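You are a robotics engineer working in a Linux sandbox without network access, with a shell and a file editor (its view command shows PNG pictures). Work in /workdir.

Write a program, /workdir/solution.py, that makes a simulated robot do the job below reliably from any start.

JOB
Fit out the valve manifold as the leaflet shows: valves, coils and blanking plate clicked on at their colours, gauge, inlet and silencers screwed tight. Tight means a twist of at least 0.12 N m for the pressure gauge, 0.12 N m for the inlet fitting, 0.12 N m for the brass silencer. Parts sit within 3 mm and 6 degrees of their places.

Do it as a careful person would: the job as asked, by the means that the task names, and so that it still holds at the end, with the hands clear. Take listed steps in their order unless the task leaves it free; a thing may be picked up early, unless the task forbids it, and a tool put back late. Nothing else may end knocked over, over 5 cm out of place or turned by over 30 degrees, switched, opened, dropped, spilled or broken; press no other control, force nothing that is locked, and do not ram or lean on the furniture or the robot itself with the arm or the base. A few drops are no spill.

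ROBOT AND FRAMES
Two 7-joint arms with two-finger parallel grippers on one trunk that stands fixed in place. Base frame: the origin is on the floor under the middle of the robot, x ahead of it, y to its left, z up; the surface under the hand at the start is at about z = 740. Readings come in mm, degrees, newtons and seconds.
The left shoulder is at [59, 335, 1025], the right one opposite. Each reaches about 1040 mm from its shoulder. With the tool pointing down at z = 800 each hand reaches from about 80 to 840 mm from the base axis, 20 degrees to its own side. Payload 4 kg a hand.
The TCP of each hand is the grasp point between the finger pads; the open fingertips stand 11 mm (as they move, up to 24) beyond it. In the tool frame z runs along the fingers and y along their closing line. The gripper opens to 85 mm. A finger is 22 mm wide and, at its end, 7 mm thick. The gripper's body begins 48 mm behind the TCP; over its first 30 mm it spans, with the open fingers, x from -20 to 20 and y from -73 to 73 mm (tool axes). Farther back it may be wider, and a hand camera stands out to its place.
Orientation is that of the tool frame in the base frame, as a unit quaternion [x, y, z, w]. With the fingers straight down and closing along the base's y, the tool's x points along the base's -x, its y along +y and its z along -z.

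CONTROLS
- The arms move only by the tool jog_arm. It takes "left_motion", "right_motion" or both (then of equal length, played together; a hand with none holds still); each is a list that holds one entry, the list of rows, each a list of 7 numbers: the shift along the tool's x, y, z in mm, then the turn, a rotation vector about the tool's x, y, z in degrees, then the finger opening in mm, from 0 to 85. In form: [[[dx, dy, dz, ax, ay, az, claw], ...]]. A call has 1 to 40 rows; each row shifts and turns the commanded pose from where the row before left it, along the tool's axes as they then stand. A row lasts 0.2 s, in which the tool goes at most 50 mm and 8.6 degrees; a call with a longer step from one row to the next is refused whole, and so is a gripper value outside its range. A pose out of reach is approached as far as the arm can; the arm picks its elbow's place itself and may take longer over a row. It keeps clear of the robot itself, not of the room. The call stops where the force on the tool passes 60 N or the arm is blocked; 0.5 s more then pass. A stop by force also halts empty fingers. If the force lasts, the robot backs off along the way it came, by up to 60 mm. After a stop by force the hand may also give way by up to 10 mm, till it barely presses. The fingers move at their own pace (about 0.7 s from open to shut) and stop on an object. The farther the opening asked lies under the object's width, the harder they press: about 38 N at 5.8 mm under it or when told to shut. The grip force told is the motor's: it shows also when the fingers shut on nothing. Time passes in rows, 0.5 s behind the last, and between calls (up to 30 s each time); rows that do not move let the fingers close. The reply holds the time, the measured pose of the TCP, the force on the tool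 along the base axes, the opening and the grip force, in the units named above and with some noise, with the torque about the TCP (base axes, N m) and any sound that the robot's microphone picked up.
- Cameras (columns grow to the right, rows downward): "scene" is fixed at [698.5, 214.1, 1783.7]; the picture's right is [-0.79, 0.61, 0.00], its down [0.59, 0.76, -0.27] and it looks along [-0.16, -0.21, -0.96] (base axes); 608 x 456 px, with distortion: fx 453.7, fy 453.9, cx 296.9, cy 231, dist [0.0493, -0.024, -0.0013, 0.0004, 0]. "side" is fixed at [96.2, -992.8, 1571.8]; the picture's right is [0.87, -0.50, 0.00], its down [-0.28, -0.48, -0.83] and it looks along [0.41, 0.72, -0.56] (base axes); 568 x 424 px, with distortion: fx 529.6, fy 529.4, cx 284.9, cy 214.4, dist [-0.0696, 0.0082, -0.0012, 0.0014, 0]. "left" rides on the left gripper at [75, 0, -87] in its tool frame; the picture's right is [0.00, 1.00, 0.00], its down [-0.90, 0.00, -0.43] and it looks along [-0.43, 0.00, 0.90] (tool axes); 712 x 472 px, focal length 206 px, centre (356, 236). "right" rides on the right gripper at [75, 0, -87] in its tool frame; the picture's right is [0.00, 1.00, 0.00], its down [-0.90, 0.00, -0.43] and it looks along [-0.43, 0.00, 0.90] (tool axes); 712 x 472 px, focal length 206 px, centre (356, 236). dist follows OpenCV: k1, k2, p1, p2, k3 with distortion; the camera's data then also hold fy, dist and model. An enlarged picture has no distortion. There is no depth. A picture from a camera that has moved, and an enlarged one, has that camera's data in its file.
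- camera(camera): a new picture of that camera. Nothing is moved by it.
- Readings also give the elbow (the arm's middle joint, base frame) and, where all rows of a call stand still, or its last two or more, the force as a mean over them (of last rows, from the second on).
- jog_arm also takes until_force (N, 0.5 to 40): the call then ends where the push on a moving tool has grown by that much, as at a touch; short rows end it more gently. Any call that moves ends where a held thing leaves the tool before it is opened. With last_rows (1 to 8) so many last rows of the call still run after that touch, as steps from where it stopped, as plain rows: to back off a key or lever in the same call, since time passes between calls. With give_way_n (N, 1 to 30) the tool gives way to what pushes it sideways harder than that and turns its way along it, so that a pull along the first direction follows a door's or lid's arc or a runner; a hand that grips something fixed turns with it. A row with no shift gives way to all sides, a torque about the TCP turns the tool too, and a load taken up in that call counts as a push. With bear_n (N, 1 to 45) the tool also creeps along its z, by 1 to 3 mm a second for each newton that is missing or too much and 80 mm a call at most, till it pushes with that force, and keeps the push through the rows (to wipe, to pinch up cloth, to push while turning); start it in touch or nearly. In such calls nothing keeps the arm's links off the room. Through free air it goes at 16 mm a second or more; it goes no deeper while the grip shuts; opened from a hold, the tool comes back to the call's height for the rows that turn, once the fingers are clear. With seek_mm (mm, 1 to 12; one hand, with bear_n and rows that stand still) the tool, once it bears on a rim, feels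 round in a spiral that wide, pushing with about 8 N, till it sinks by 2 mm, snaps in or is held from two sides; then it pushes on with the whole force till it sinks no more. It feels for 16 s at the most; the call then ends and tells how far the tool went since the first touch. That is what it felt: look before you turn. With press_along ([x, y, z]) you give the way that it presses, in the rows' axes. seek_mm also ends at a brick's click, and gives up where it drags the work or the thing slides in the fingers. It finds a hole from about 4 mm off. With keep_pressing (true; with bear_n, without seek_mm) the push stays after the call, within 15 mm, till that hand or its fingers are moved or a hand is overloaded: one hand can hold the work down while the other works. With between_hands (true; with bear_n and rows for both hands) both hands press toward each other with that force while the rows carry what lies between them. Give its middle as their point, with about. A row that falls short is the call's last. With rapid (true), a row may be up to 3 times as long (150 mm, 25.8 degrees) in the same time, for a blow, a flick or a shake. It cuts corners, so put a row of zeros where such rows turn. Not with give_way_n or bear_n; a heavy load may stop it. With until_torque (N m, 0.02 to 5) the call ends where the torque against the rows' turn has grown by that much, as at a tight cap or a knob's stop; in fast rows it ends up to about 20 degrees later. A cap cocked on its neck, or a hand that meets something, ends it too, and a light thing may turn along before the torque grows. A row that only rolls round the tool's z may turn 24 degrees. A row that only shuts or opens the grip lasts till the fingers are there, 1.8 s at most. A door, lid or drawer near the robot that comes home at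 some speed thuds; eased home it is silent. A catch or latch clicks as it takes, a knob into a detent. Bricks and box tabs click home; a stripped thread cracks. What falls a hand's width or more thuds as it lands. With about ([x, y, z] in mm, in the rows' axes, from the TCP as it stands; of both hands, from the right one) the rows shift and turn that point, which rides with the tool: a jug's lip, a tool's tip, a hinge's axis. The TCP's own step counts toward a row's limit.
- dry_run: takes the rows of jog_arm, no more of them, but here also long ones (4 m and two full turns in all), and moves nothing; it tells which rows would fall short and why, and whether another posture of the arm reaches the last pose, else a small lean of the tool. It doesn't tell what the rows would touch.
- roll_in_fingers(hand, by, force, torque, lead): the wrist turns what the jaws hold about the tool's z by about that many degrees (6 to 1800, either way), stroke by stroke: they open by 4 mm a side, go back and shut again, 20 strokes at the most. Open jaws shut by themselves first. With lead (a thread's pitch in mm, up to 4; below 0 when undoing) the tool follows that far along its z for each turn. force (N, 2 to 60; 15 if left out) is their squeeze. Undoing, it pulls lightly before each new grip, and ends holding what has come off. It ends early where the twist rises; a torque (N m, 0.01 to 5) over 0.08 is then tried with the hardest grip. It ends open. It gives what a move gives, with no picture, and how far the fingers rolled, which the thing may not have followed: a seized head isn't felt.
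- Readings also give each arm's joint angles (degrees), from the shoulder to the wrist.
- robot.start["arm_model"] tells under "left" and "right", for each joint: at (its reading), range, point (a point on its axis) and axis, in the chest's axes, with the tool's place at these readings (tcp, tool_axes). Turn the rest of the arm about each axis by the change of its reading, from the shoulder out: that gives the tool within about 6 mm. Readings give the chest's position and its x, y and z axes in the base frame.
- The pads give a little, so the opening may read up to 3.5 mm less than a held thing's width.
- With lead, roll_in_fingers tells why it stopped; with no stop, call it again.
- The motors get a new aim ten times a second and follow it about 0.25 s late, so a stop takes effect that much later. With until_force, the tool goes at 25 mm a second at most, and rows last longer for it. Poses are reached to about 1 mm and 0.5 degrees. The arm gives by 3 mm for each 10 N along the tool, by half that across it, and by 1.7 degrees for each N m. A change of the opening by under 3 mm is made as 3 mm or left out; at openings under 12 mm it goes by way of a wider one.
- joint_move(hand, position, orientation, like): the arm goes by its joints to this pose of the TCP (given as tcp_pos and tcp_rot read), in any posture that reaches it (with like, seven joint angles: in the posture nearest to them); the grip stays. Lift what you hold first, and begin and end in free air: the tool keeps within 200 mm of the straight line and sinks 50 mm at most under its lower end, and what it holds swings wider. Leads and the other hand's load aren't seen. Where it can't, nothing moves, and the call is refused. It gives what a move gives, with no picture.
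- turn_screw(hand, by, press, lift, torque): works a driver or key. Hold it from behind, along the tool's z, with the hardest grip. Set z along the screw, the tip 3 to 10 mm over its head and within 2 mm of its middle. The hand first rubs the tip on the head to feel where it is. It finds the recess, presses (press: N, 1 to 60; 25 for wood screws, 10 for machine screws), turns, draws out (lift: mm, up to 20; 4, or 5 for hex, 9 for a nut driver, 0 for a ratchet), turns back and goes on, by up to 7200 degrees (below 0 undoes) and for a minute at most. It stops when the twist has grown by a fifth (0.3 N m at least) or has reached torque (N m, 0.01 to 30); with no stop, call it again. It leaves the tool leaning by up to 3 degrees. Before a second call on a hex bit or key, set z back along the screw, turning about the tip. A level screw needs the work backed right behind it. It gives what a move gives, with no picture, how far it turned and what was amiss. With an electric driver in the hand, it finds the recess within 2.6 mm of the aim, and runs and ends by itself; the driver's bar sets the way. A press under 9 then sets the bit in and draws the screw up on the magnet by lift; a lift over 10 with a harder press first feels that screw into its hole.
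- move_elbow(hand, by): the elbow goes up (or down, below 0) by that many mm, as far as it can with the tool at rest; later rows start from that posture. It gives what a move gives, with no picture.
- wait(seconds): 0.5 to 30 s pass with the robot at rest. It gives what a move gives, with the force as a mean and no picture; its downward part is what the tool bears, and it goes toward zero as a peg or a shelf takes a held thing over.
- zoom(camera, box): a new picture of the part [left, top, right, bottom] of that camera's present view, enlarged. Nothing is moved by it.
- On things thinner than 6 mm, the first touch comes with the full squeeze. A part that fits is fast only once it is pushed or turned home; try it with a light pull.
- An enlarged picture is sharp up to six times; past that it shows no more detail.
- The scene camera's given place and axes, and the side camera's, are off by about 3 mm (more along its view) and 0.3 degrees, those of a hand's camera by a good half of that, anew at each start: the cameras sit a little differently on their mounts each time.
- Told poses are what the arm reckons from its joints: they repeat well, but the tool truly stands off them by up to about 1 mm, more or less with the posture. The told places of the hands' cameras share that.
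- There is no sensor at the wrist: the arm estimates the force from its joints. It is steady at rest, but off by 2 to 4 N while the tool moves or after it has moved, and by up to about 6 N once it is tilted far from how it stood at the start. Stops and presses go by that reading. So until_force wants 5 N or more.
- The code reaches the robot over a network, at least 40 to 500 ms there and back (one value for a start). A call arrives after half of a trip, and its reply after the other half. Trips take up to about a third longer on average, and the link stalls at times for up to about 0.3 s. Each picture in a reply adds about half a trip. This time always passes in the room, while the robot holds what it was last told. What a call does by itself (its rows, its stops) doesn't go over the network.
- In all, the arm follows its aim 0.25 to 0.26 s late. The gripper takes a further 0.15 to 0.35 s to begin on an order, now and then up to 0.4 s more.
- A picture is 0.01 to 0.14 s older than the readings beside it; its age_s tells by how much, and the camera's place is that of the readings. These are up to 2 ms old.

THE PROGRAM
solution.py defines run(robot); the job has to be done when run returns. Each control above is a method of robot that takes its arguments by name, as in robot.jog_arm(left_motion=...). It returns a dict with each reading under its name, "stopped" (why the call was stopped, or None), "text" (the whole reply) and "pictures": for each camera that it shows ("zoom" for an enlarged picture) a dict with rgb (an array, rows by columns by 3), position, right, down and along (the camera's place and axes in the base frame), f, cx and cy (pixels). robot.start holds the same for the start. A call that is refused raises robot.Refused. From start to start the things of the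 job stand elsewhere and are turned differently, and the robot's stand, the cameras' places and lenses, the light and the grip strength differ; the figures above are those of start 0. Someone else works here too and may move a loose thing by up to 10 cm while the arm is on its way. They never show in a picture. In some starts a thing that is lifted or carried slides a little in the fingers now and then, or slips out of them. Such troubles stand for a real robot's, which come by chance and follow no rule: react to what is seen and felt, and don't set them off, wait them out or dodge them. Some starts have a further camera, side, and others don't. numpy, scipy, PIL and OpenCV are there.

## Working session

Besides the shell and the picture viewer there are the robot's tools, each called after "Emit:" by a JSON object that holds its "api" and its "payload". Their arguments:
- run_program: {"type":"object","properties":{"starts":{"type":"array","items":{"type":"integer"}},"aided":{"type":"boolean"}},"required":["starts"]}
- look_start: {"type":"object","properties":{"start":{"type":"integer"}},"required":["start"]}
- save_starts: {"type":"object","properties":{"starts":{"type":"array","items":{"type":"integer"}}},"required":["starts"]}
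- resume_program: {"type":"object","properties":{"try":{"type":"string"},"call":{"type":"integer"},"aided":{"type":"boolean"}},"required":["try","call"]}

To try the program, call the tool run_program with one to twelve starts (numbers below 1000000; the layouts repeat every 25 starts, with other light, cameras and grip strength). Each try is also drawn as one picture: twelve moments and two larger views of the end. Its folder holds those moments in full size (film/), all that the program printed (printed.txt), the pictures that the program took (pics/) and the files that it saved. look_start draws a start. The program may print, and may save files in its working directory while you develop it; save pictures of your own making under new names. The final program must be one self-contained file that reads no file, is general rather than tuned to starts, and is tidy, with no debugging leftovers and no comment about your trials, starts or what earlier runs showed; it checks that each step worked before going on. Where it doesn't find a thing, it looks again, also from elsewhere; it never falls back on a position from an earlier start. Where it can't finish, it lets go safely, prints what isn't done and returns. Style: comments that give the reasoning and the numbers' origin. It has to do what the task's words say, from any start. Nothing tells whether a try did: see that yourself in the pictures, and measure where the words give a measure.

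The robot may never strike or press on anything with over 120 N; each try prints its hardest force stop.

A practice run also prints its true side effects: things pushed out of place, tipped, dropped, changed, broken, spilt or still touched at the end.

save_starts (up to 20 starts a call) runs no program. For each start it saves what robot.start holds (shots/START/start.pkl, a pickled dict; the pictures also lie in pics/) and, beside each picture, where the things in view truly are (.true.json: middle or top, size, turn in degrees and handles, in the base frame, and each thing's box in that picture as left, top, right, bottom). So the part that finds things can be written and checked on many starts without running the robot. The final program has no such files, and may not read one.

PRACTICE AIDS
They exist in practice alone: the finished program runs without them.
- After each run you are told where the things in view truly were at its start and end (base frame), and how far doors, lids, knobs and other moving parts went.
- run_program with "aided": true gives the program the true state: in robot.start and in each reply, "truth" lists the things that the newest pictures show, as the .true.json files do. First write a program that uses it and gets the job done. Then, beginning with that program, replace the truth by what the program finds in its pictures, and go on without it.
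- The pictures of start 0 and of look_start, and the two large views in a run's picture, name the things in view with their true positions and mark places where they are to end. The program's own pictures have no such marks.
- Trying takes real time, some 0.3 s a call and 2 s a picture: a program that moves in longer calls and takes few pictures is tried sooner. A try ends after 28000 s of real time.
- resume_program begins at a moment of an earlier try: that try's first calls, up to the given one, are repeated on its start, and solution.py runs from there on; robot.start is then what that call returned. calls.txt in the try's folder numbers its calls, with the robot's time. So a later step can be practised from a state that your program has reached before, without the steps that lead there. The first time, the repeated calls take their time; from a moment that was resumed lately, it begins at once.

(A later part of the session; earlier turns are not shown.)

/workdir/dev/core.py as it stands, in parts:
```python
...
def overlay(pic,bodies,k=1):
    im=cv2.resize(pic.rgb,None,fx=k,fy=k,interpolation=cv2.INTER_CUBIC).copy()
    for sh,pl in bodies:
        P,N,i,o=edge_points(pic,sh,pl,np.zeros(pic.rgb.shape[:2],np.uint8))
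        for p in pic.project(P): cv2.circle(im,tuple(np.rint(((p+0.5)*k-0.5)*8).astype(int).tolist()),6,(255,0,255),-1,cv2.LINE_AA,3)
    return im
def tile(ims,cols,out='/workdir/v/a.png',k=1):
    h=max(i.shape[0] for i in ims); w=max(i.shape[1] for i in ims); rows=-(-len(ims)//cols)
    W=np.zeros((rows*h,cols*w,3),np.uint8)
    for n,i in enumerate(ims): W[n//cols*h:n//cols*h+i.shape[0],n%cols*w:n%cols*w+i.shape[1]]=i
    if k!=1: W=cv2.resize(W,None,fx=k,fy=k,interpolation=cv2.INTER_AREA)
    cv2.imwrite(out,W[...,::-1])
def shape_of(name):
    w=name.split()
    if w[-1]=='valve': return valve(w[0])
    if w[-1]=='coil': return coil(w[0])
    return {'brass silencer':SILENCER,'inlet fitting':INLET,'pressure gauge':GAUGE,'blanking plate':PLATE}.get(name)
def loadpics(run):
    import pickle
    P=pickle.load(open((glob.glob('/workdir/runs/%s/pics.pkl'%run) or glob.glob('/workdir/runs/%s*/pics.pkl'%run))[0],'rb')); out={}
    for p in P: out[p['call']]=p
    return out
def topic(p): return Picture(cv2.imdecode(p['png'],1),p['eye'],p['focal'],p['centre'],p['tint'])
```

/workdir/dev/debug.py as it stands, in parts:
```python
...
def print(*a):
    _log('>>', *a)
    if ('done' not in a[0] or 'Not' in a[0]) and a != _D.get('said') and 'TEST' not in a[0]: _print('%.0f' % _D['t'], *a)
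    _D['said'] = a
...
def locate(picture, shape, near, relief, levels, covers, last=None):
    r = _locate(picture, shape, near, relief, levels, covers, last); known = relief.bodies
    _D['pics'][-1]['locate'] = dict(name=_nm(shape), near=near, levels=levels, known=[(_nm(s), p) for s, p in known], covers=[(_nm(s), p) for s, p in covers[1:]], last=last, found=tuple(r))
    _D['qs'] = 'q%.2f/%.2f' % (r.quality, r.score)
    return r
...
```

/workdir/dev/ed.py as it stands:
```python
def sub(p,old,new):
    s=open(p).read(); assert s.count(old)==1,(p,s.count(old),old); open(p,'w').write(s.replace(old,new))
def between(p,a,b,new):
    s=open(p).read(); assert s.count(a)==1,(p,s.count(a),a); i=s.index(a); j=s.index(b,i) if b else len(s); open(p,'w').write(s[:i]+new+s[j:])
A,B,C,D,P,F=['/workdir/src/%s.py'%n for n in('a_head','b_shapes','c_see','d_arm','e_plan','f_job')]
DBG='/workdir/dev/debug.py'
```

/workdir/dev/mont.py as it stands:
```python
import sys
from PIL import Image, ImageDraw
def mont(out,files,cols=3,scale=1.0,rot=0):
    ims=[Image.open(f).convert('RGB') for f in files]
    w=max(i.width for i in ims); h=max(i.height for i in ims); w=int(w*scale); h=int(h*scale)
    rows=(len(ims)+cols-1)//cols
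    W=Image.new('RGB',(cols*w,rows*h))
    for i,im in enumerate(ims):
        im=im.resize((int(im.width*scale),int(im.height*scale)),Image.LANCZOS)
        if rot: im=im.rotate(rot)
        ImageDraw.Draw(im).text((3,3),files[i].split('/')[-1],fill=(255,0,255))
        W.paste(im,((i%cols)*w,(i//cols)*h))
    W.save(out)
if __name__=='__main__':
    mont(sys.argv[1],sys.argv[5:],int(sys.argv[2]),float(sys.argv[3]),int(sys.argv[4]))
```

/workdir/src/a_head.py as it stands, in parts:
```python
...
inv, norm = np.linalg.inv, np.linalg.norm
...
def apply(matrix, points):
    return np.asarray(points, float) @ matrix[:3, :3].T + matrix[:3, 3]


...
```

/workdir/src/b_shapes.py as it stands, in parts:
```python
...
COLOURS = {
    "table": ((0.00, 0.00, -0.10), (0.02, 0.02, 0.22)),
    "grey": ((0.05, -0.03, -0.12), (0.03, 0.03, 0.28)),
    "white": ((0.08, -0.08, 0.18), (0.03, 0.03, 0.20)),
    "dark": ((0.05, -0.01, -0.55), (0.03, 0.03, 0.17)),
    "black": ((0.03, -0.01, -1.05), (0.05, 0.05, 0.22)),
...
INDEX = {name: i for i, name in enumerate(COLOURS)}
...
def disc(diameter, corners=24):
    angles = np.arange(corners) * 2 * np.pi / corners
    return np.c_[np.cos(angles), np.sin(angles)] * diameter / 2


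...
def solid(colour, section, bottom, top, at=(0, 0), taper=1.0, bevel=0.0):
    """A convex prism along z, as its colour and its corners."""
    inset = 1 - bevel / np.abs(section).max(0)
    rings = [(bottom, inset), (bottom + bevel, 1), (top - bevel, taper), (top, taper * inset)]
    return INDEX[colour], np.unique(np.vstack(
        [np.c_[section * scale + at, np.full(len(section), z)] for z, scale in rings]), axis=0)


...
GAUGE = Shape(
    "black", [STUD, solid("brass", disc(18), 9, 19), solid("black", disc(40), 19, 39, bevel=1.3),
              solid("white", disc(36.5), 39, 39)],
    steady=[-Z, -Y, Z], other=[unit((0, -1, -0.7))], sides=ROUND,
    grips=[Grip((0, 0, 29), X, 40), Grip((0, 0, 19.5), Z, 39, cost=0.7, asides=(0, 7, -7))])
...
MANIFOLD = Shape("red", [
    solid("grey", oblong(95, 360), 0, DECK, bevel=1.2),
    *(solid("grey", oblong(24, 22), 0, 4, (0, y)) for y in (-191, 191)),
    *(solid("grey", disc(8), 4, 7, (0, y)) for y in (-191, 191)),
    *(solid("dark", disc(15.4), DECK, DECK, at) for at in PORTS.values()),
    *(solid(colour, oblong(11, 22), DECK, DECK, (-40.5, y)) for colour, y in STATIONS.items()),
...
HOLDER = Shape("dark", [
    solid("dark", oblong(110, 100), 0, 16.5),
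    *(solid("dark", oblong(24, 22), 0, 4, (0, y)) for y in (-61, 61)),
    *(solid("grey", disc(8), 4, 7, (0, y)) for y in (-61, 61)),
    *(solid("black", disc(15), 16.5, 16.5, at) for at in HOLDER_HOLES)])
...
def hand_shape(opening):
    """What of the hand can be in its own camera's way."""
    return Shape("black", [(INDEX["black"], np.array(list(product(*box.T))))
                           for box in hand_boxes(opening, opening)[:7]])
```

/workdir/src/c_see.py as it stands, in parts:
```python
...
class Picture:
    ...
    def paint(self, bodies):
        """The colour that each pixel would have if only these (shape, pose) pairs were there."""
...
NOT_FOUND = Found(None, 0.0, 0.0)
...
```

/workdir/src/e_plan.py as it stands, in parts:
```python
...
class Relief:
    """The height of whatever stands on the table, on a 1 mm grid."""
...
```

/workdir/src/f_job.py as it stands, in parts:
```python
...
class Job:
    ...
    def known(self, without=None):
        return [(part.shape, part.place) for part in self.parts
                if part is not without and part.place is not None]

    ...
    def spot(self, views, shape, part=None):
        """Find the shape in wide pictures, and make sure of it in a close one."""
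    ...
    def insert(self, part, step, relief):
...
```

View /workdir/runs/025_start2/film.png

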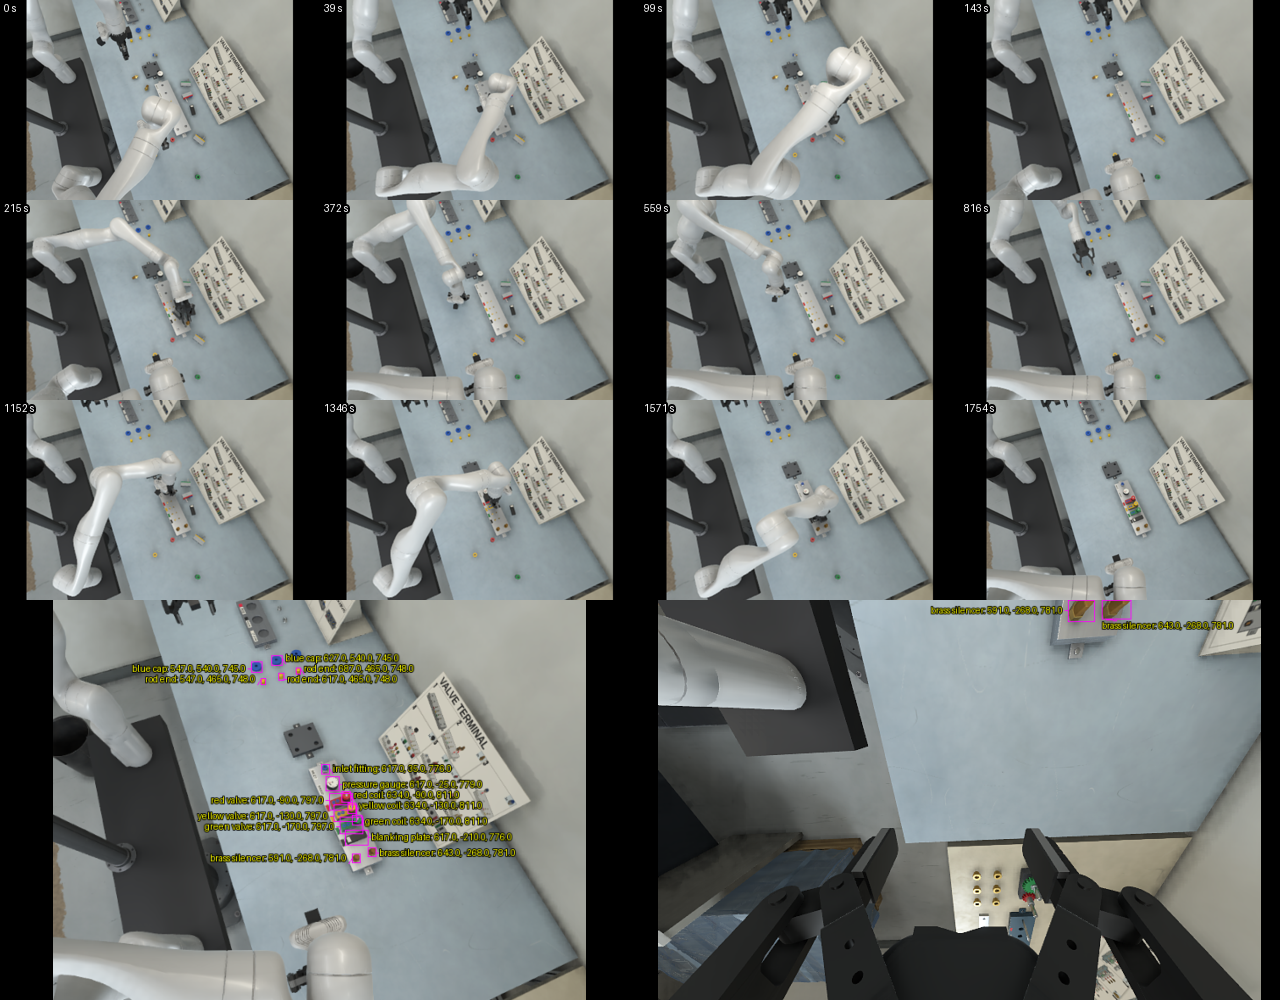

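```bash
cd /workdir; python dev/mont.py v/a.png 2 0.7 0 runs/025_start2/o048* runs/025_start2/o057* runs/025_start2/o078* runs/025_start2/o074*; cat > /tmp/t.py <<'E'
import sys; sys.path.insert(0,'/workdir/dev')
from core import *
P=loadpics('025_start2')
for c in (254,276,347,324):
    p=P[c]; pic=topic(p); pl=p['locate']['found'][0]
    dr=pic.paint([(GAUGE,pl)])*(pic.paint([(hand_shape(p['width']),p['tool'])])==0)
    print(c,p['locate']['found'][1:],apply(pl,GAUGE.middle),pl[:3,2])
    for col in np.unique(dr[dr>0]):
        m=dr==col; print('   ',list(COLOURS)[col],m.sum(),'suits %.2f'%pic.suits[col][m].mean(),np.median(pic.features[m],0),pic.features[m].std(0))
E
python /tmp/t.py
```

```text
254 (np.float64(0.5797410406720065), np.float64(0.982811030333612)) [443.77 197.39 760.08] [ 0.01  1.   -0.  ]
    white 46533 suits 0.19 [ 0.03 -0.06 -0.4 ] [0.08 0.01 0.19]
    black 19201 suits 0.73 [ 0.02 -0.01 -0.9 ] [0.03 0.02 0.43]
276 (np.float64(0.5718378963876357), np.float64(0.9725607606322111)) [443.78 197.73 759.89] [0.01 1.   0.  ]
    white 46830 suits 0.19 [ 0.03 -0.06 -0.4 ] [0.08 0.01 0.19]
    black 19289 suits 0.73 [ 0.02 -0.01 -0.89] [0.03 0.02 0.43]
347 (np.float64(0.7081540441958709), np.float64(1.3376845480067114)) [ 449.96 -196.15  759.26] [ 0.01 -1.   -0.  ]
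    white 49231 suits 0.47 [ 0.03 -0.03  0.09] [0.09 0.01 0.24]
    black 20287 suits 0.88 [ 0.05 -0.03 -0.87] [0.03 0.02 0.21]
324 (np.float64(0.5697832967219366), np.float64(1.3104788198518773)) [442.15 243.63 759.6 ] [-0.  0. -1.]
    black 13390 suits 0.72 [ 0.07 -0.05 -0.72] [0.03 0.02 0.12]
    brass 3917 suits 0.78 [ 0.21 -0.53 -0.04] [0.05 0.17 0.45]
```

View /workdir/v/a.png

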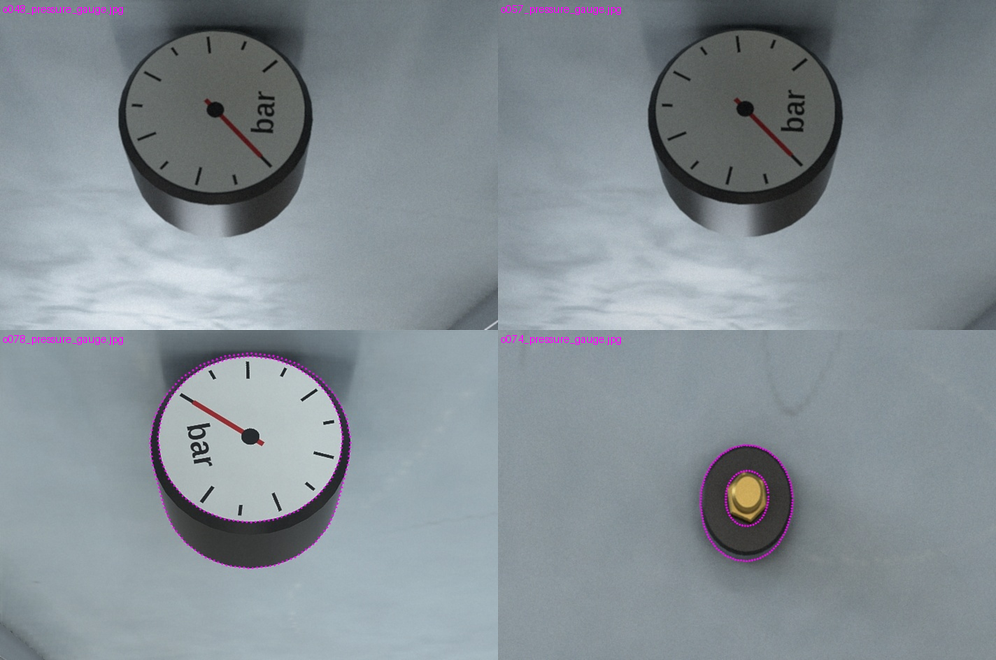

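```bash
cd /workdir; cat dev/locset.py | head -40; cat dev/t20.py; cat dev/t23.py | head -50; ls dev
```

```text
"""collect locate contexts with truth"""
import sys,pickle; sys.path.insert(0,'/workdir/dev')
from core import *
out=[]
for d in sorted(glob.glob('/workdir/runs/01[6-9]*')+glob.glob('/workdir/runs/02*')):
    try: P=pickle.load(open(d+'/pics.pkl','rb'))
    except Exception: continue
    n=0;m=0;seen=[]
    for p in P:
        L=p.get('locate')
        if not L or L['name']=='holder' or not p['truth']: continue
        tr=p['truth']; tr=tr.get('things',[]) if isinstance(tr,dict) else tr
        c=[t for t in tr if t['name']==L['name'] or ('silencer' in t['name'] and 'silencer' in L['name'])]
        if not c: continue
        pic=topic(p); sh=shape_of(L['name'])
        t=min(c,key=lambda t:norm(pic.project(np.array(t['centre'],float))-pic.project(L['near'])))
        px=norm(pic.project(np.array(t['centre'],float))-pic.project(L['near']))/pic.scale(L['near'])
        there=px<22
        err=norm(apply(L['found'][0],sh.middle)-t['centre'])
        ok=L['found'][1]>0.38 and L['found'][2]>1.0
        M=L['known'][0][1]; loc=apply(inv(M),t['centre'])
        nearM=abs(loc[0])<85 and abs(loc[1])<215
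        regular=any(abs(L['found'][0][2,2]-r[2,2])<0.002 for r in sh.rests)
        n+=1
        if (there and (err>3.5 or not ok or not regular)) or (not there and ok) or (nearM and n%6==0) or n%25==0:
            p=dict(p); p['t']=t; p['there']=there; p['run']=d.split('/')[-1]; p['err']=err; p['ok']=ok; p.pop('truth'); out.append(p); m+=1
    print(d,n,m)
pickle.dump(out,open('/workdir/v/locset.pkl','wb'))
for p in out:
    if (p['there'] and (p['err']>4.5 or not p['ok'])) or (not p['there'] and p['ok']): print(p['run'],p['call'],p['locate']['name'],'there' if p['there'] else 'FALSE','err %.1f'%p['err'],'q %.2f %.2f'%p['locate']['found'][1:],p['t']['centre'],p['t'].get('tilt'))
print(len(out))
import sys,pickle,time; sys.path.insert(0,'/workdir/dev')
from core import *
from multiprocessing import Pool
S=pickle.load(open('/workdir/v/locset.pkl','rb'))
SH={}
def sh_(n):
    if n not in SH: SH[n]={'manifold':MANIFOLD,'holder':HOLDER}.get(n) or shape_of(n)
    return SH[n]
def ctx(p):
    L=p['locate']; known=[(sh_(n),pl) for n,pl in L['known']]; tab=known[0][1][2,3]
    rel=Relief(tab,lambda q:np.full(q.shape[:-1],tab),known)
    cov=[(hand_shape(p['width']),p['tool'])]+[(sh_(n),pl) for n,pl in L['covers']]
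    return topic(p),sh_(L['name']),rel,cov
def one(i):
    cv2.setNumThreads(1)
    p=S[i]; L=p['locate']; pic,sh,rel,cov=ctx(p); t0=time.process_time()
    f=locate(pic,sh,L['near'],rel,L['levels'],cov,L['last'])
    return f,norm(apply(f.place,sh.middle)-p['t']['centre']),time.process_time()-t0
if __name__=='__main__':
    with Pool(2) as pool: R=pool.map(one,range(len(S)),chunksize=4)
    for i,(p,(f,e,dt)) in enumerate(zip(S,R)):
        L=p['locate']; tilt=np.degrees(np.arccos(np.clip(f.place[2,2],-1,1)))
        if e>3.8 or (p['there'] and (f.quality<.38 or f.score<1)) or (p['there'] and abs(tilt-(p['t'].get('tilt') or 0))>8):
            print(i,p['run'][4:],p['call'],L['name'],'' if p['there'] else 'FALSE','err %.1f > %.1f'%(p['err'],e),'q %.2f %.2f > %.2f %.2f'%(*L['found'][1:],*f[1:]),'tilt %.0f/%s'%(tilt,p['t'].get('tilt')),'%.1fs'%dt)
    th=[i for i,p in enumerate(S) if p['there']]
    print('mean err old %.2f new %.2f; time %.1f max %.1f'%(np.mean([S[i]['err'] for i in th]),np.mean([R[i][1] for i in th]),np.mean([r[2] for r in R]),max(r[2] for r in R)))
    pickle.dump([tuple(r[0]) for r in R],open('/workdir/v/locres.pkl','wb'))
"""in-hand regression on recorded 'held' contexts"""
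import sys,pickle,time,os; sys.path.insert(0,'/workdir/dev')
from core import *
from multiprocessing import Pool
if not os.path.exists('/workdir/v/heldset.pkl') or 'new' in sys.argv:
    S=[]
    for d in sorted(glob.glob('/workdir/runs/01[89]*')+glob.glob('/workdir/runs/02*')):
        try: P=pickle.load(open(d+'/pics.pkl','rb'))
        except Exception: continue
        for p in P:
            L=p.get('held')
            if not L or not p['truth']: continue
            c=[t for t in p['truth'] if t['name']==L['name'] or ('silencer' in t['name'] and 'silencer' in L['name'])]
            if not c: continue
            p['t']=min(c,key=lambda t:norm(np.array(t['centre'])-p['tool'][:3,3])); p.pop('truth'); p['run']=d.split('/')[-1]; S.append(p)
    pickle.dump(S,open('/workdir/v/heldset.pkl','wb'))
S=pickle.load(open('/workdir/v/heldset.pkl','rb'))
key=[a for a in sys.argv[1:] if a!='new']
S=[p for p in S if not key or key[0] in p['held']['name']]
def tilt(T): return np.degrees(np.arccos(np.clip(T[2,2],-1,1)))
def one(i):
    cv2.setNumThreads(1); p=S[i]; L=p['held']; sh=shape_of(L['name'])
    return tuple(fit_held(topic(p),sh,p['tool'],L['held'],[(hand_shape(p['width']),p['tool'])]))
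if __name__=='__main__':
    with Pool(2) as pool: R=pool.map(one,range(len(S)),chunksize=4)
    E=[]
    for i,(p,r) in enumerate(zip(S,R)):
        L=p['held']; sh=shape_of(L['name']); e0=apply(L['found'][0],sh.middle)-p['t']['centre']; e=apply(r[0],sh.middle)-p['t']['centre']; tt=p['t'].get('tilt') or 0
        E.append((norm(e0),norm(e),abs(tilt(L['found'][0])-tt),abs(tilt(r[0])-tt)))
        if max(E[-1][:2])>3.3 or max(E[-1][2:])>4: print(i,p['run'][4:],p['call'],L['name'],'err %.1f>%.1f tilt %.0f>%.0f'%E[-1],'q %.2f %.2f > %.2f %.2f'%(*L['found'][1:],*r[1:]),'exp tilt %.0f true %d'%(tilt(p['tool']@L['held']),tt))
    print(len(S),np.mean(E,0))
b2.py
build.sh
bundle.py
collect_old.py
core.py
data.py
debug.py
ed.py
hand.pkl
hand_set.py
lg.py
lib0.py
lib1.py
locset.py
meas.py
model.py
mont.py
showlog.py
t0.py
t1.py
t10.py
t11.py
t12.py
t13.py
t14.py
t15.py
t16.py
t17.py
t18.py
t19.py
t2.py
t20.py
t21.py
t22.py
t23.py
t24.py
t25.py
t26.py
t27.py
t3.py
t4.py
t5.py
t6.py
t7.py
t8.py
t9.py
```

```bash
cd /workdir; python - <<'E'
import sys; sys.path.insert(0,'dev')
from ed import *
sub(B,'''    "dark": ((0.05''','''    "dial": ((0.06, -0.06, 0.00), (0.035, 0.03, 0.32)),        # white that may face away from the light
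    "dark": ((0.05''')
sub(B,'solid("white", disc(36.5), 39, 39)','solid("dial", disc(36.5), 39, 39)')
E
cat > dev/t28.py <<'E'
"""all gauge locate contexts: old vs new"""
import sys,pickle,time; sys.path.insert(0,'/workdir/dev')
from core import *
from multiprocessing import Pool
S=[]
name=sys.argv[1]
for d in sorted(glob.glob('/workdir/runs/02*')+glob.glob('/workdir/runs/019*')):
    try: P=pickle.load(open(d+'/pics.pkl','rb'))
    except Exception: continue
    for p in P:
        L=p.get('locate')
        if L and name in L['name'] and p['truth']:
            c=[t for t in p['truth'] if t['name']==L['name']]
            p['t']=c[0] if c else None; p.pop('truth'); p['run']=d.split('/')[-1]; S.append(p)
SH={}
def sh_(n):
    if n not in SH: SH[n]={'manifold':MANIFOLD,'holder':HOLDER}.get(n) or shape_of(n)
    return SH[n]
def one(i):
    cv2.setNumThreads(1)
    p=S[i]; L=p['locate']; known=[(sh_(n),pl) for n,pl in L['known']]; tab=known[0][1][2,3]
    rel=Relief(tab,lambda q:np.full(q.shape[:-1],tab),known)
    cov=[(hand_shape(p['width']),p['tool'])]+[(sh_(n),pl) for n,pl in L['covers']]
    return tuple(locate(topic(p),sh_(L['name']),L['near'],rel,L['levels'],cov,L['last']))
with Pool(2) as pool: R=pool.map(one,range(len(S)),chunksize=4)
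good=[]
for p,r in zip(S,R):
    L=p['locate']; sh=sh_(L['name']); c=p['t']['centre'] if p['t'] else np.zeros(3)
    e0,e=[norm(apply(x[0],sh.middle)-c) for x in (L['found'],r)]
    if e<4 and e0<4: good.append((e0,e,L['found'][1],r[1],L['found'][2],r[2]))
    if e>4 or e0>4 or r[2]<1.25 or L['found'][2]<1.15: print(p['run'],p['call'],'err %.1f>%.1f'%(e0,e),'q %.2f %.2f > %.2f %.2f'%(*L['found'][1:],*r[1:]))
print(len(good),np.mean(good,0),np.min(good,0))
E
python dev/t28.py gauge; python dev/t23.py new gauge; cat dev/t21.py | head -5; grep -l "spot(" dev/*.py
```

```text
019_start1 55 err 605.3>616.8 q 0.07 0.75 > 0.08 0.75
019_start1 56 err 468.2>473.3 q 0.11 0.76 > 0.08 0.74
019_start1 57 err 581.0>581.0 q 0.07 0.72 > 0.09 0.77
019_start1 138 err 606.5>616.8 q 0.08 0.75 > 0.09 0.76
019_start1 139 err 582.8>580.7 q 0.07 0.72 > 0.08 0.74
019_start1 140 err 468.1>476.0 q 0.11 0.76 > 0.10 0.74
023_start183 45 err 813.8>813.8 q 0.00 0.93 > 0.00 0.93
023_start183 46 err 311.5>311.5 q 0.00 0.00 > 0.00 0.00
024_start10 413 err 515.8>515.8 q 0.00 0.00 > 0.00 0.00
024_start10 414 err 640.2>640.2 q 0.00 0.00 > 0.00 0.00
024_start100 235 err 107.5>107.2 q 0.05 0.17 > 0.06 0.37
024_start100 270 err 0.5>0.5 q 0.56 1.05 > 0.68 1.33
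024_start7 364 err 573.9>573.9 q 0.00 0.00 > 0.00 0.00
024_start9 322 err 515.3>515.3 q 0.00 0.00 > 0.00 0.00
025_start2 254 err 1.8>1.7 q 0.58 0.98 > 0.78 1.55
025_start2 276 err 1.5>1.4 q 0.57 0.97 > 0.77 1.54
025_start2 325 err 866.9>871.0 q 0.00 0.92 > 0.00 0.89
138 [1.32 1.42 0.76 0.76 1.63 1.65] [0.14 0.12 0.56 0.57 0.97 1.26]
32 start11 955 pressure gauge err 2.0>2.1 tilt 4>4 q 0.58 1.20 > 0.64 1.39 exp tilt 0 true 6
51 start158 183 pressure gauge err 3.3>3.4 tilt 0>0 q 0.72 1.52 > 0.75 1.69 exp tilt 0 true 1
57 start100 262 pressure gauge err 5.6>5.6 tilt 6>6 q 0.62 1.52 > 0.62 1.52 exp tilt 90 true 90
64 start2 339 pressure gauge err 5.1>5.1 tilt 0>0 q 0.66 1.51 > 0.66 1.51 exp tilt 90 true 90
72 [1.6  1.61 0.58 0.6 ]
import sys,pickle; sys.path.insert(0,'/workdir/dev')
from t20 import *
R=pickle.load(open('/workdir/v/locres.pkl','rb')); ims=[]
for i in map(int,sys.argv[1:]):
    p=S[i]; pic,sh,rel,cov=ctx(p); ims.append(overlay(pic,[(sh,R[i][0])])); print(i,p['locate']['levels'],p['locate']['last'] is not None,apply(R[i][0],sh.middle),p['t']['centre'],pic.eye[:3,3])
```

```bash
cd /workdir; cat > dev/t29.py <<'E'
"""margins of recorded recognitions"""
import sys,pickle; sys.path.insert(0,'/workdir/dev')
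from core import *
from collections import defaultdict
T=defaultdict(list);Fa=defaultdict(list);H=defaultdict(list)
for d in sorted(glob.glob('/workdir/runs/02[3-9]*')):
    try: P=pickle.load(open(d+'/pics.pkl','rb'))
    except Exception: continue
    for p in P:
        L=p.get('locate') or p.get('held')
        if not L or L['name']=='holder' or not p['truth']: continue
        c=[t for t in p['truth'] if t['name']==L['name']]
        sh=shape_of(L['name']); m=apply(L['found'][0],sh.middle)
        e=min([norm(m-t['centre']) for t in c],default=999)
        k=L['name'].split()[-1]
        (H if 'held' in p else T if e<8 else Fa)[k].append((round(float(L['found'][2]),2),round(float(L['found'][1]),2),d.split('/')[-1][1:].replace('_start','_'),p['call']))
for k in T:
    print(k,len(T[k]),'low score',sorted(T[k])[:4],'\n   low q',sorted(T[k],key=lambda x:x[1])[:4],'\n   false',sorted([f for f in Fa[k] if f[1]>0.3])[-3:],'\n   held',sorted(H[k],key=lambda x:x[1])[:4])
E
python dev/t29.py
cat > dev/t30.py <<'E'
"""wide candidates for the gauge in the first survey of each run"""
import sys,pickle; sys.path.insert(0,'/workdir/dev')
from t25 import *
from multiprocessing import Pool
def one(d):
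    cv2.setNumThreads(1)
    P=pickle.load(open(d+'/pics.pkl','rb')); out=[]
    for i,p in enumerate(P):
        L=p.get('locate')
        if L and 'gauge' in L['name']:
            wides=[q for q in P[:i] if not q.get('locate') and not q.get('held') and q['focal']<400][-2:]
            if p['call']-wides[-1]['call']>16 or any(o[0]==wides[-1]['call'] for o in out): continue
            J=Job(R); known=[({'manifold':MANIFOLD,'holder':HOLDER}.get(n) or shape_of(n),pl) for n,pl in L['known']]
            J.manifold=known[0][1]; J.table=J.manifold[2,3]; J.leaflet=(215,-220,220)
            J.fixtures=[k for k in known if k[0] in (MANIFOLD,HOLDER)]; others=[k for k in known if k not in J.fixtures]; J.known=lambda without=None: others
            c=[t for t in p['truth'] if 'gauge' in t['name']]
            if not c: continue
            res=[]
            for colour in ('white','dial'):
                GAUGE.solids[-1]=(INDEX[colour],GAUGE.solids[-1][1]); seen=[]
                J.recognise=lambda arm,shape,near,part=None: (seen.append(near),NOT_FOUND)[1]
                J.spot([(J.arms[k],topic(w)) for k,w in enumerate(wides)],GAUGE)
                res.append([int(norm(s-c[0]['centre'])) for s in seen])
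            out.append((wides[-1]['call'],res))
    return d.split('/')[-1],out
with Pool(2) as pool:
    for r in pool.map(one,sorted(glob.glob('/workdir/runs/02[3-9]*')),chunksize=1): print(r)
E
time python dev/t30.py
```

```text
valve 453 low score [(1.07, 0.45, '24_100', 1447), (1.08, 0.44, '24_100', 1819), (1.13, 0.48, '24_10', 622), (1.17, 0.51, '24_100', 1472)] 
   low q [(1.08, 0.44, '24_100', 1819), (1.07, 0.45, '24_100', 1447), (1.21, 0.45, '24_100', 1813), (1.22, 0.46, '24_100', 1812)] 
   false [] 
   held [(1.05, 0.47, '24_100', 957), (1.26, 0.51, '24_100', 779), (1.28, 0.51, '24_100', 1654), (1.29, 0.54, '24_100', 1142)]
silencer 199 low score [(1.16, 0.5, '23_183', 126), (1.2, 0.57, '23_125', 128), (1.21, 0.48, '25_2', 129), (1.25, 0.56, '23_186', 105)] 
   low q [(1.21, 0.48, '25_2', 129), (1.16, 0.5, '23_183', 126), (1.28, 0.51, '24_9', 104), (1.26, 0.54, '25_3', 144)] 
   false [] 
   held [(0.91, 0.36, '24_7', 163), (0.95, 0.37, '25_3', 136), (0.83, 0.38, '23_183', 118), (1.08, 0.39, '24_7', 105)]
coil 463 low score [(0.91, 0.42, '24_100', 2039), (0.93, 0.44, '24_9', 1015), (0.93, 0.49, '24_9', 1299), (0.95, 0.45, '24_9', 1127)] 
   low q [(0.91, 0.42, '24_100', 2039), (1.1, 0.43, '24_10', 1152), (0.93, 0.44, '24_9', 1015), (0.95, 0.45, '24_9', 1127)] 
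   false [(1.37, 0.61, '24_10', 1147), (1.4, 0.52, '24_9', 780), (1.43, 0.54, '24_9', 786)] 
   held [(0.93, 0.4, '24_9', 1174), (1.21, 0.55, '25_0', 499), (1.18, 0.56, '23_200', 458), (1.22, 0.56, '25_0', 534)]
plate 139 low score [(0.0, 0.0, '24_9', 320), (1.19, 0.67, '24_100', 604), (1.22, 0.72, '24_9', 676), (1.25, 0.61, '24_100', 554)] 
   low q [(0.0, 0.0, '24_9', 320), (1.48, 0.54, '23_183', 44), (1.26, 0.6, '24_100', 587), (1.25, 0.61, '24_100', 554)] 
   false [(1.1, 0.35, '24_9', 677)] 
   held [(1.41, 0.62, '23_109', 401), (1.49, 0.68, '23_160', 336), (1.13, 0.68, '24_100', 613), (1.36, 0.69, '23_183', 374)]
gauge 104 low score [(0.97, 0.57, '25_2', 276), (0.98, 0.58, '25_2', 254), (1.05, 0.56, '24_100', 270), (1.26, 0.62, '25_2', 331)] 
   low q [(1.05, 0.56, '24_100', 270), (0.97, 0.57, '25_2', 276), (1.31, 0.57, '25_2', 324), (0.98, 0.58, '25_2', 254)] 
   false [] 
   held [(1.52, 0.62, '24_100', 262), (1.35, 0.64, '23_104', 190), (1.29, 0.64, '23_160', 152), (1.38, 0.66, '23_186', 259)]
fitting 105 low score [(1.21, 0.55, '25_6', 40), (1.27, 0.6, '24_7', 201), (1.31, 0.6, '24_7', 200), (1.34, 0.59, '25_2', 166)] 
   low q [(1.21, 0.55, '25_6', 40), (1.39, 0.57, '24_9', 240), (1.34, 0.59, '25_2', 166), (1.39, 0.6, '23_109', 148)] 
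   false [] 
   held [(1.4, 0.58, '25_35', 124), (1.44, 0.61, '25_4', 247), (1.38, 0.63, '23_186', 150), (1.33, 0.63, '24_100', 183)]
('023_start104', [(27, [[6, 10, 792], [6, 10, 783]])])
('023_start109', [(28, [[2, 727, 8], [2, 721, 8]]), (134, [[2, 727, 8], [2, 721, 8]])])
('023_start125', [(29, [[1, 882, 909], [1, 876, 909]]), (60, [[2, 883, 130], [2, 873, 130]]), (117, [[1, 879, 906], [1, 869, 906]])])
('023_start158', [(27, [[1, 294, 802], [1, 282, 793]])])
('023_start160', [(27, [[1, 805, 276], [1, 805, 276]])])
('023_start183', [(30, [[805, 297], [792, 287, 140]]), (55, [[2, 1, 116], [1, 1, 106]])])
('023_start186', [(30, [[7, 10, 280], [7, 10, 280]]), (173, [[7, 9, 922], [7, 10, 922]]), (203, [[7, 10, 276], [7, 10, 266]])])
('023_start200', [(29, [[2, 886, 189], [2, 877, 189]]), (111, [[2, 888, 168], [2, 879, 168]])])
('024_start10', [(28, [[2, 265, 802], [2, 255, 792]]), (65, [[2, 267, 800], [2, 256, 792]]), (129, [[2, 267, 803], [2, 256, 794]]), (164, [[3, 267, 799], [3, 260, 790]]), (212, [[2, 264, 799], [2, 254, 791]]), (312, [[2, 798, 266], [2, 254, 788]]), (405, [[503, 631, 35], [493, 622, 35]])])
('024_start100', [(27, [[0, 893, 204], [0, 884, 204]]), (241, [[1, 978, 270], [1, 968, 289]])])
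('024_start7', [(27, [[0, 799, 137], [0, 786, 137]]), (81, [[1, 17, 797], [1, 17, 797]]), (191, [[1, 17, 795], [1, 17, 795]]), (294, [[0, 17, 799], [0, 17, 787]]), (356, [[563, 32, 0], [563, 32, 0]])])
('024_start9', [(29, [[1, 725, 753], [1, 719, 753]]), (70, [[2, 722, 1], [2, 716, 2]]), (159, [[2, 719, 1], [1, 712, 2]]), (229, [[2, 722, 8], [1, 716, 8]]), (313, [[503, 8, 33], [498, 33, 8]])])
('025_start0', [(28, [[0, 890], [0, 880]]), (61, [[0, 890, 132], [0, 890, 132]]), (147, [[1, 891], [1, 882]])])
('025_start2', [(28, [[1, 0, 18], [1, 0, 18]]), (63, [[2, 0, 18], [2, 0, 18]]), (226, [[0, 0, 599], [0, 0, 599]]), (261, [[0, 817], [0, 805]]), (283, [[0, 814], [0, 814]]), (316, [[0, 853], [0, 853]])])
('025_start3', [(27, [[1, 841, 235], [1, 834, 221]]), (59, [[1, 843, 235], [1, 834, 220]])])
('025_start35', [(30, [[0, 267, 803], [0, 257, 796]])])
('025_start4', [(27, [[6, 10, 804], [6, 10, 798]]), (110, [[6, 10, 805], [6, 10, 796]]), (159, [[6, 10, 804], [6, 10, 794]])])
('025_start5', [(29, [[232, 256, 221], [232, 240, 182]])])
('025_start6', [(28, [[0, 18, 907], [1, 18, 896]])])
('025_start8', [(27, [[1, 306, 797], [1, 296, 790]])])
real	2m20.980s
user	4m27.454s
sys	0m8.693s
```

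```bash
cd /workdir; grep -n "gauge" runs/025_start5/log.txt | head -4 | cut -c1-200; cat > /tmp/t.py <<'E'
import sys; sys.path.insert(0,'/workdir/dev')
from core import *
ims=[]
for run,cs in (('024_start9',(1015,1299,1127,780)),('024_start100',(2039,1447))):
  P=loadpics(run)
  for c in cs:
    p=P[c]; pic=topic(p); L=p['locate']; pl=L['found'][0]; sh=shape_of(L['name'])
    dr=pic.paint([(sh,pl)])*(pic.paint([(hand_shape(p['width']),p['tool'])])==0)
    print(run,c,L['name'],np.array(L['found'][1:]),apply(pl,sh.middle),pl[:3,2],[(t['centre'],t.get('tilt')) for t in p['truth'] if t['name']==L['name']])
    for col in np.unique(dr[dr>0]):
        m=dr==col; print('   ',list(COLOURS)[col],m.sum(),'suits %.2f'%pic.suits[col][m].mean(),np.median(pic.features[m],0),pic.features[m].std(0))
    ims.append(overlay(pic,[(sh,pl)]))
tile(ims,3,k=0.6)
E
python /tmp/t.py
```

```text
61:  37.7 #38      recognise left   pressure gauge
62:  37.7 #39        -> near [703.7 259.8 759.3] [702.9 259.4 739.9] z[  0   0 100] x[100   6   0] ERR [0.9 2.4 0.4] truth tilt 0 yaw 114.0 q0.72/1.61 o010_pressure_gauge.jpg
250: 546.0 #146 advance pressure gauge
251: 546.0 #146   carry pressure gauge
024_start9 1015 green coil [0.44 0.93] [ 668.84 -127.15  777.18] [-0.48 -0.17  0.86] [([662.0, -128.0, 781.0], 0)]
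    gloss 1263 suits 0.64 [-0.01 -0.02 -0.35] [0.05 0.1  0.11]
    green 20036 suits 0.46 [-0.42 -0.43 -0.58] [0.36 0.35 0.56]
024_start9 1299 yellow coil [0.49 0.93] [ 634.77 -130.26  811.84] [-0. -0.  1.] [([634.0, -130.0, 811.0], 0)]
    gloss 6873 suits 0.28 [ 0.09 -0.14 -1.2 ] [0.07 0.23 0.34]
    yellow 33319 suits 0.50 [ 0.24 -0.65 -0.16] [0.05 0.24 0.21]
024_start9 1127 green coil [0.45 0.95] [ 668.15 -129.69  778.25] [-0.44  0.16  0.88] [([662.0, -128.0, 781.0], 0)]
    gloss 910 suits 0.60 [-0.01 -0.03 -0.43] [0.09 0.29 0.22]
    green 20221 suits 0.47 [-0.44 -0.44 -0.57] [0.36 0.35 0.56]
024_start9 780 red coil [0.52 1.4 ] [ 553.72 -127.28  752.27] [ 0.16  0.99 -0.  ] [([555.0, -114.0, 752.0], 90)]
    gloss 10988 suits 0.94 [ 0.01 -0.01 -0.55] [0.03 0.01 0.05]
    red 9673 suits 0.82 [ 0.92 -0.01 -0.27] [0.22 0.02 0.19]
024_start100 2039 yellow coil [0.42 0.91] [634.86 -80.98 811.12] [-0. -0.  1.] [([634.0, -80.0, 811.0], 0)]
    gloss 7145 suits 0.07 [0.48 0.03 0.06] [0.35 0.12 0.33]
    yellow 33415 suits 0.68 [ 0.26 -1.    0.05] [0.17 0.44 0.16]
024_start100 1447 red valve [0.45 1.07] [687.59 -27.26 768.79] [0. 0. 1.] [([687.0, -26.0, 769.0], 0)]
    grey 4401 suits 0.37 [ 0.03 -0.04 -0.73] [0.07 0.26 0.29]
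    red 8194 suits 0.72 [ 0.99 -0.04 -0.1 ] [0.33 0.04 0.39]
    blue 1697 suits 0.60 [-0.09  0.44 -0.29] [0.41 0.13 0.31]
    steel 551 suits 0.41 [ 0.09 -0.08 -0.21] [0.2  0.03 0.14]
    mirror 1155 suits 1.00 [ 1.06 -0.01 -0.05] [0.17 0.03 0.25]
```

View /workdir/v/a.png

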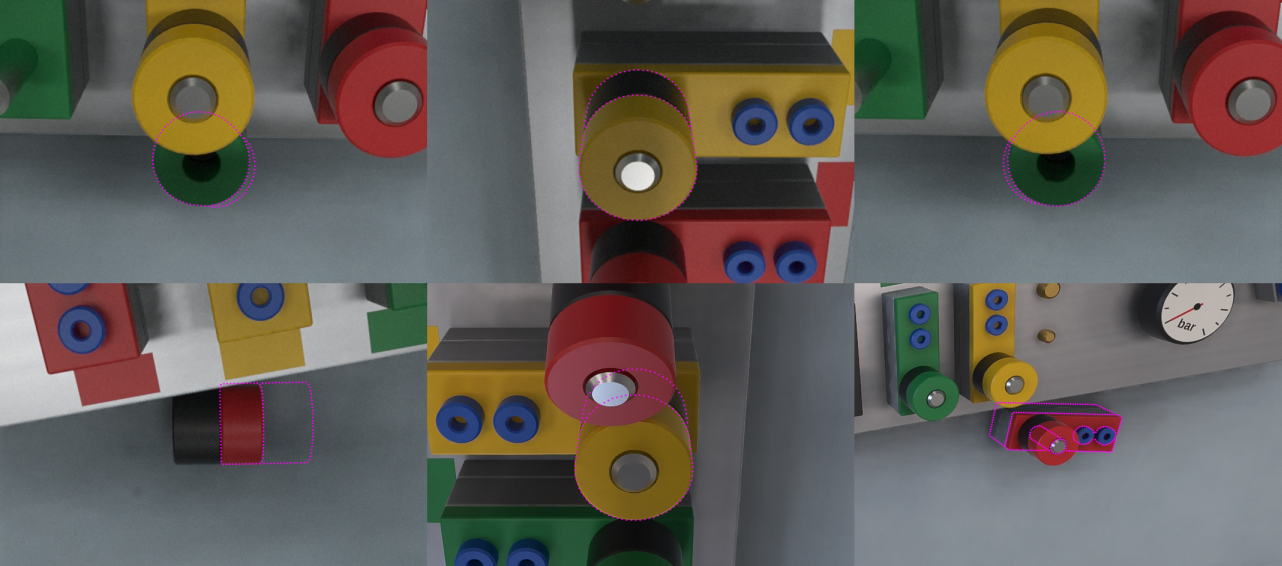

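```bash
cd /workdir; cat > /tmp/t.py <<'E'
import sys,pickle; sys.path.insert(0,'/workdir/dev')
from core import *
for d in sorted(glob.glob('/workdir/runs/019*')+glob.glob('/workdir/runs/02*')):
    try: P=pickle.load(open(d+'/pics.pkl','rb'))
    except Exception: continue
    for p in P:
        L=p.get('locate')
        if not L or L['name']=='holder' or not p['truth']: continue
        c=[t for t in p['truth'] if t['name']==L['name']]
        sh=shape_of(L['name']); m=apply(L['found'][0],sh.middle)
        e=min([norm(m-t['centre']) for t in c],default=999); q,s=L['found'][1:]
        if q>0.3 and 0.75<s<1.05 or (e>8 and q>0.3): print(d.split('/')[-1],p['call'],L['name'],'err %.0f q %.2f s %.2f'%(e,q,s))
E
python /tmp/t.py
```

```text
019_start12 37 red coil err 354 q 0.43 s 1.19
019_start12 38 red coil err 354 q 0.42 s 1.17
019_start12 160 red coil err 354 q 0.40 s 1.15
019_start12 208 red coil err 354 q 0.39 s 1.15
019_start12 209 red coil err 354 q 0.39 s 1.14
024_start10 904 red coil err 14 q 0.50 s 1.16
024_start10 905 red coil err 16 q 0.49 s 1.16
024_start10 906 red coil err 13 q 0.49 s 1.15
024_start10 1145 yellow coil err 9 q 0.60 s 1.36
024_start10 1146 yellow coil err 9 q 0.60 s 1.37
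024_start10 1147 yellow coil err 9 q 0.61 s 1.37
024_start100 270 pressure gauge err 1 q 0.56 s 1.05
024_start100 2039 yellow coil err 1 q 0.42 s 0.91
024_start100 2048 yellow coil err 15 q 0.30 s 0.98
024_start100 2064 yellow coil err 25 q 0.32 s 1.00
024_start100 2065 yellow coil err 24 q 0.35 s 1.01
024_start100 2066 yellow coil err 26 q 0.31 s 0.99
024_start100 2083 yellow coil err 15 q 0.31 s 0.99
024_start100 2084 yellow coil err 15 q 0.31 s 0.98
024_start100 2102 yellow coil err 27 q 0.38 s 1.03
024_start100 2103 yellow coil err 26 q 0.31 s 0.99
024_start100 2108 yellow coil err 13 q 0.36 s 1.09
024_start100 2116 yellow coil err 15 q 0.30 s 0.97
024_start100 2118 yellow coil err 15 q 0.31 s 0.98
024_start100 2134 yellow coil err 24 q 0.34 s 1.01
024_start100 2135 yellow coil err 25 q 0.33 s 1.00
024_start100 2136 yellow coil err 25 q 0.33 s 1.00
024_start100 2154 yellow coil err 14 q 0.30 s 0.97
024_start100 2173 yellow coil err 25 q 0.33 s 1.00
024_start100 2174 yellow coil err 25 q 0.31 s 0.99
024_start100 2192 yellow coil err 15 q 0.32 s 0.99
024_start100 2210 yellow coil err 25 q 0.32 s 1.00
024_start100 2211 yellow coil err 25 q 0.33 s 1.01
024_start100 2212 yellow coil err 24 q 0.34 s 1.01
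024_start100 2229 yellow coil err 15 q 0.30 s 0.98
024_start100 2248 yellow coil err 28 q 0.38 s 1.02
024_start100 2249 yellow coil err 25 q 0.33 s 1.00
024_start100 2250 yellow coil err 26 q 0.33 s 1.00
024_start100 2255 yellow coil err 18 q 0.31 s 1.00
024_start100 2283 yellow coil err 24 q 0.31 s 0.99
024_start100 2284 yellow coil err 25 q 0.34 s 1.01
024_start100 2320 yellow coil err 25 q 0.32 s 0.99
024_start100 2321 yellow coil err 24 q 0.33 s 0.99
024_start100 2322 yellow coil err 23 q 0.31 s 0.99
024_start100 2340 yellow coil err 15 q 0.30 s 0.97
024_start100 2357 yellow coil err 25 q 0.33 s 1.01
024_start100 2358 yellow coil err 27 q 0.39 s 1.03
024_start100 2359 yellow coil err 24 q 0.31 s 0.98
024_start100 2364 yellow coil err 27 q 0.37 s 1.08
024_start100 2371 yellow coil err 15 q 0.31 s 0.98
024_start100 2372 yellow coil err 15 q 0.30 s 0.98
024_start100 2373 yellow coil err 15 q 0.30 s 0.98
024_start100 2390 yellow coil err 24 q 0.31 s 0.98
024_start100 2392 yellow coil err 24 q 0.34 s 1.01
024_start9 677 blanking plate err 341 q 0.35 s 1.10
024_start9 780 red coil err 13 q 0.52 s 1.40
024_start9 786 red coil err 14 q 0.54 s 1.43
024_start9 942 green coil err 35 q 0.65 s 1.36
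024_start9 964 green coil err 13 q 0.34 s 0.98
024_start9 966 green coil err 1 q 0.51 s 1.05
024_start9 971 green coil err 9 q 0.41 s 0.92
024_start9 986 green coil err 12 q 0.40 s 0.94
024_start9 993 green coil err 2 q 0.52 s 1.05
024_start9 1000 green coil err 10 q 0.36 s 0.92
024_start9 1008 green coil err 2 q 0.51 s 1.04
024_start9 1010 green coil err 13 q 0.33 s 0.98
024_start9 1015 green coil err 8 q 0.44 s 0.93
024_start9 1022 green coil err 2 q 0.51 s 1.04
024_start9 1029 green coil err 17 q 0.42 s 0.97
024_start9 1036 green coil err 13 q 0.34 s 0.98
024_start9 1038 green coil err 13 q 0.34 s 0.98
024_start9 1045 green coil err 55 q 0.45 s 0.99
024_start9 1062 green coil err 9 q 0.43 s 0.96
024_start9 1069 green coil err 2 q 0.51 s 1.05
024_start9 1076 green coil err 10 q 0.44 s 0.94
024_start9 1083 green coil err 14 q 0.35 s 0.99
024_start9 1085 green coil err 14 q 0.34 s 0.97
024_start9 1092 green coil err 54 q 0.45 s 1.05
024_start9 1093 green coil err 54 q 0.46 s 1.05
024_start9 1106 green coil err 2 q 0.51 s 1.04
024_start9 1107 green coil err 2 q 0.51 s 1.04
024_start9 1120 green coil err 2 q 0.52 s 1.05
024_start9 1122 green coil err 1 q 0.51 s 1.05
024_start9 1127 green coil err 7 q 0.45 s 0.95
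024_start9 1135 green coil err 14 q 0.34 s 0.98
024_start9 1137 green coil err 1 q 0.52 s 1.04
024_start9 1166 green coil err 10 q 0.46 s 1.27
024_start9 1253 red coil err 1 q 0.50 s 0.98
024_start9 1260 red coil err 24 q 0.43 s 1.06
024_start9 1261 red coil err 23 q 0.43 s 1.07
024_start9 1299 yellow coil err 1 q 0.49 s 0.93
024_start9 1307 yellow coil err 37 q 0.38 s 1.14
024_start9 1308 yellow coil err 37 q 0.37 s 1.14
024_start9 1309 yellow coil err 36 q 0.45 s 1.18
024_start9 1322 yellow coil err 39 q 0.34 s 1.10
024_start9 1323 yellow coil err 13 q 0.33 s 1.07
024_start9 1324 yellow coil err 38 q 0.35 s 1.10
024_start9 1331 yellow coil err 13 q 0.41 s 1.03
024_start9 1332 yellow coil err 13 q 0.41 s 1.02
024_start9 1333 yellow coil err 13 q 0.42 s 1.03
025_start2 254 pressure gauge err 2 q 0.58 s 0.98
025_start2 276 pressure gauge err 1 q 0.57 s 0.97
```

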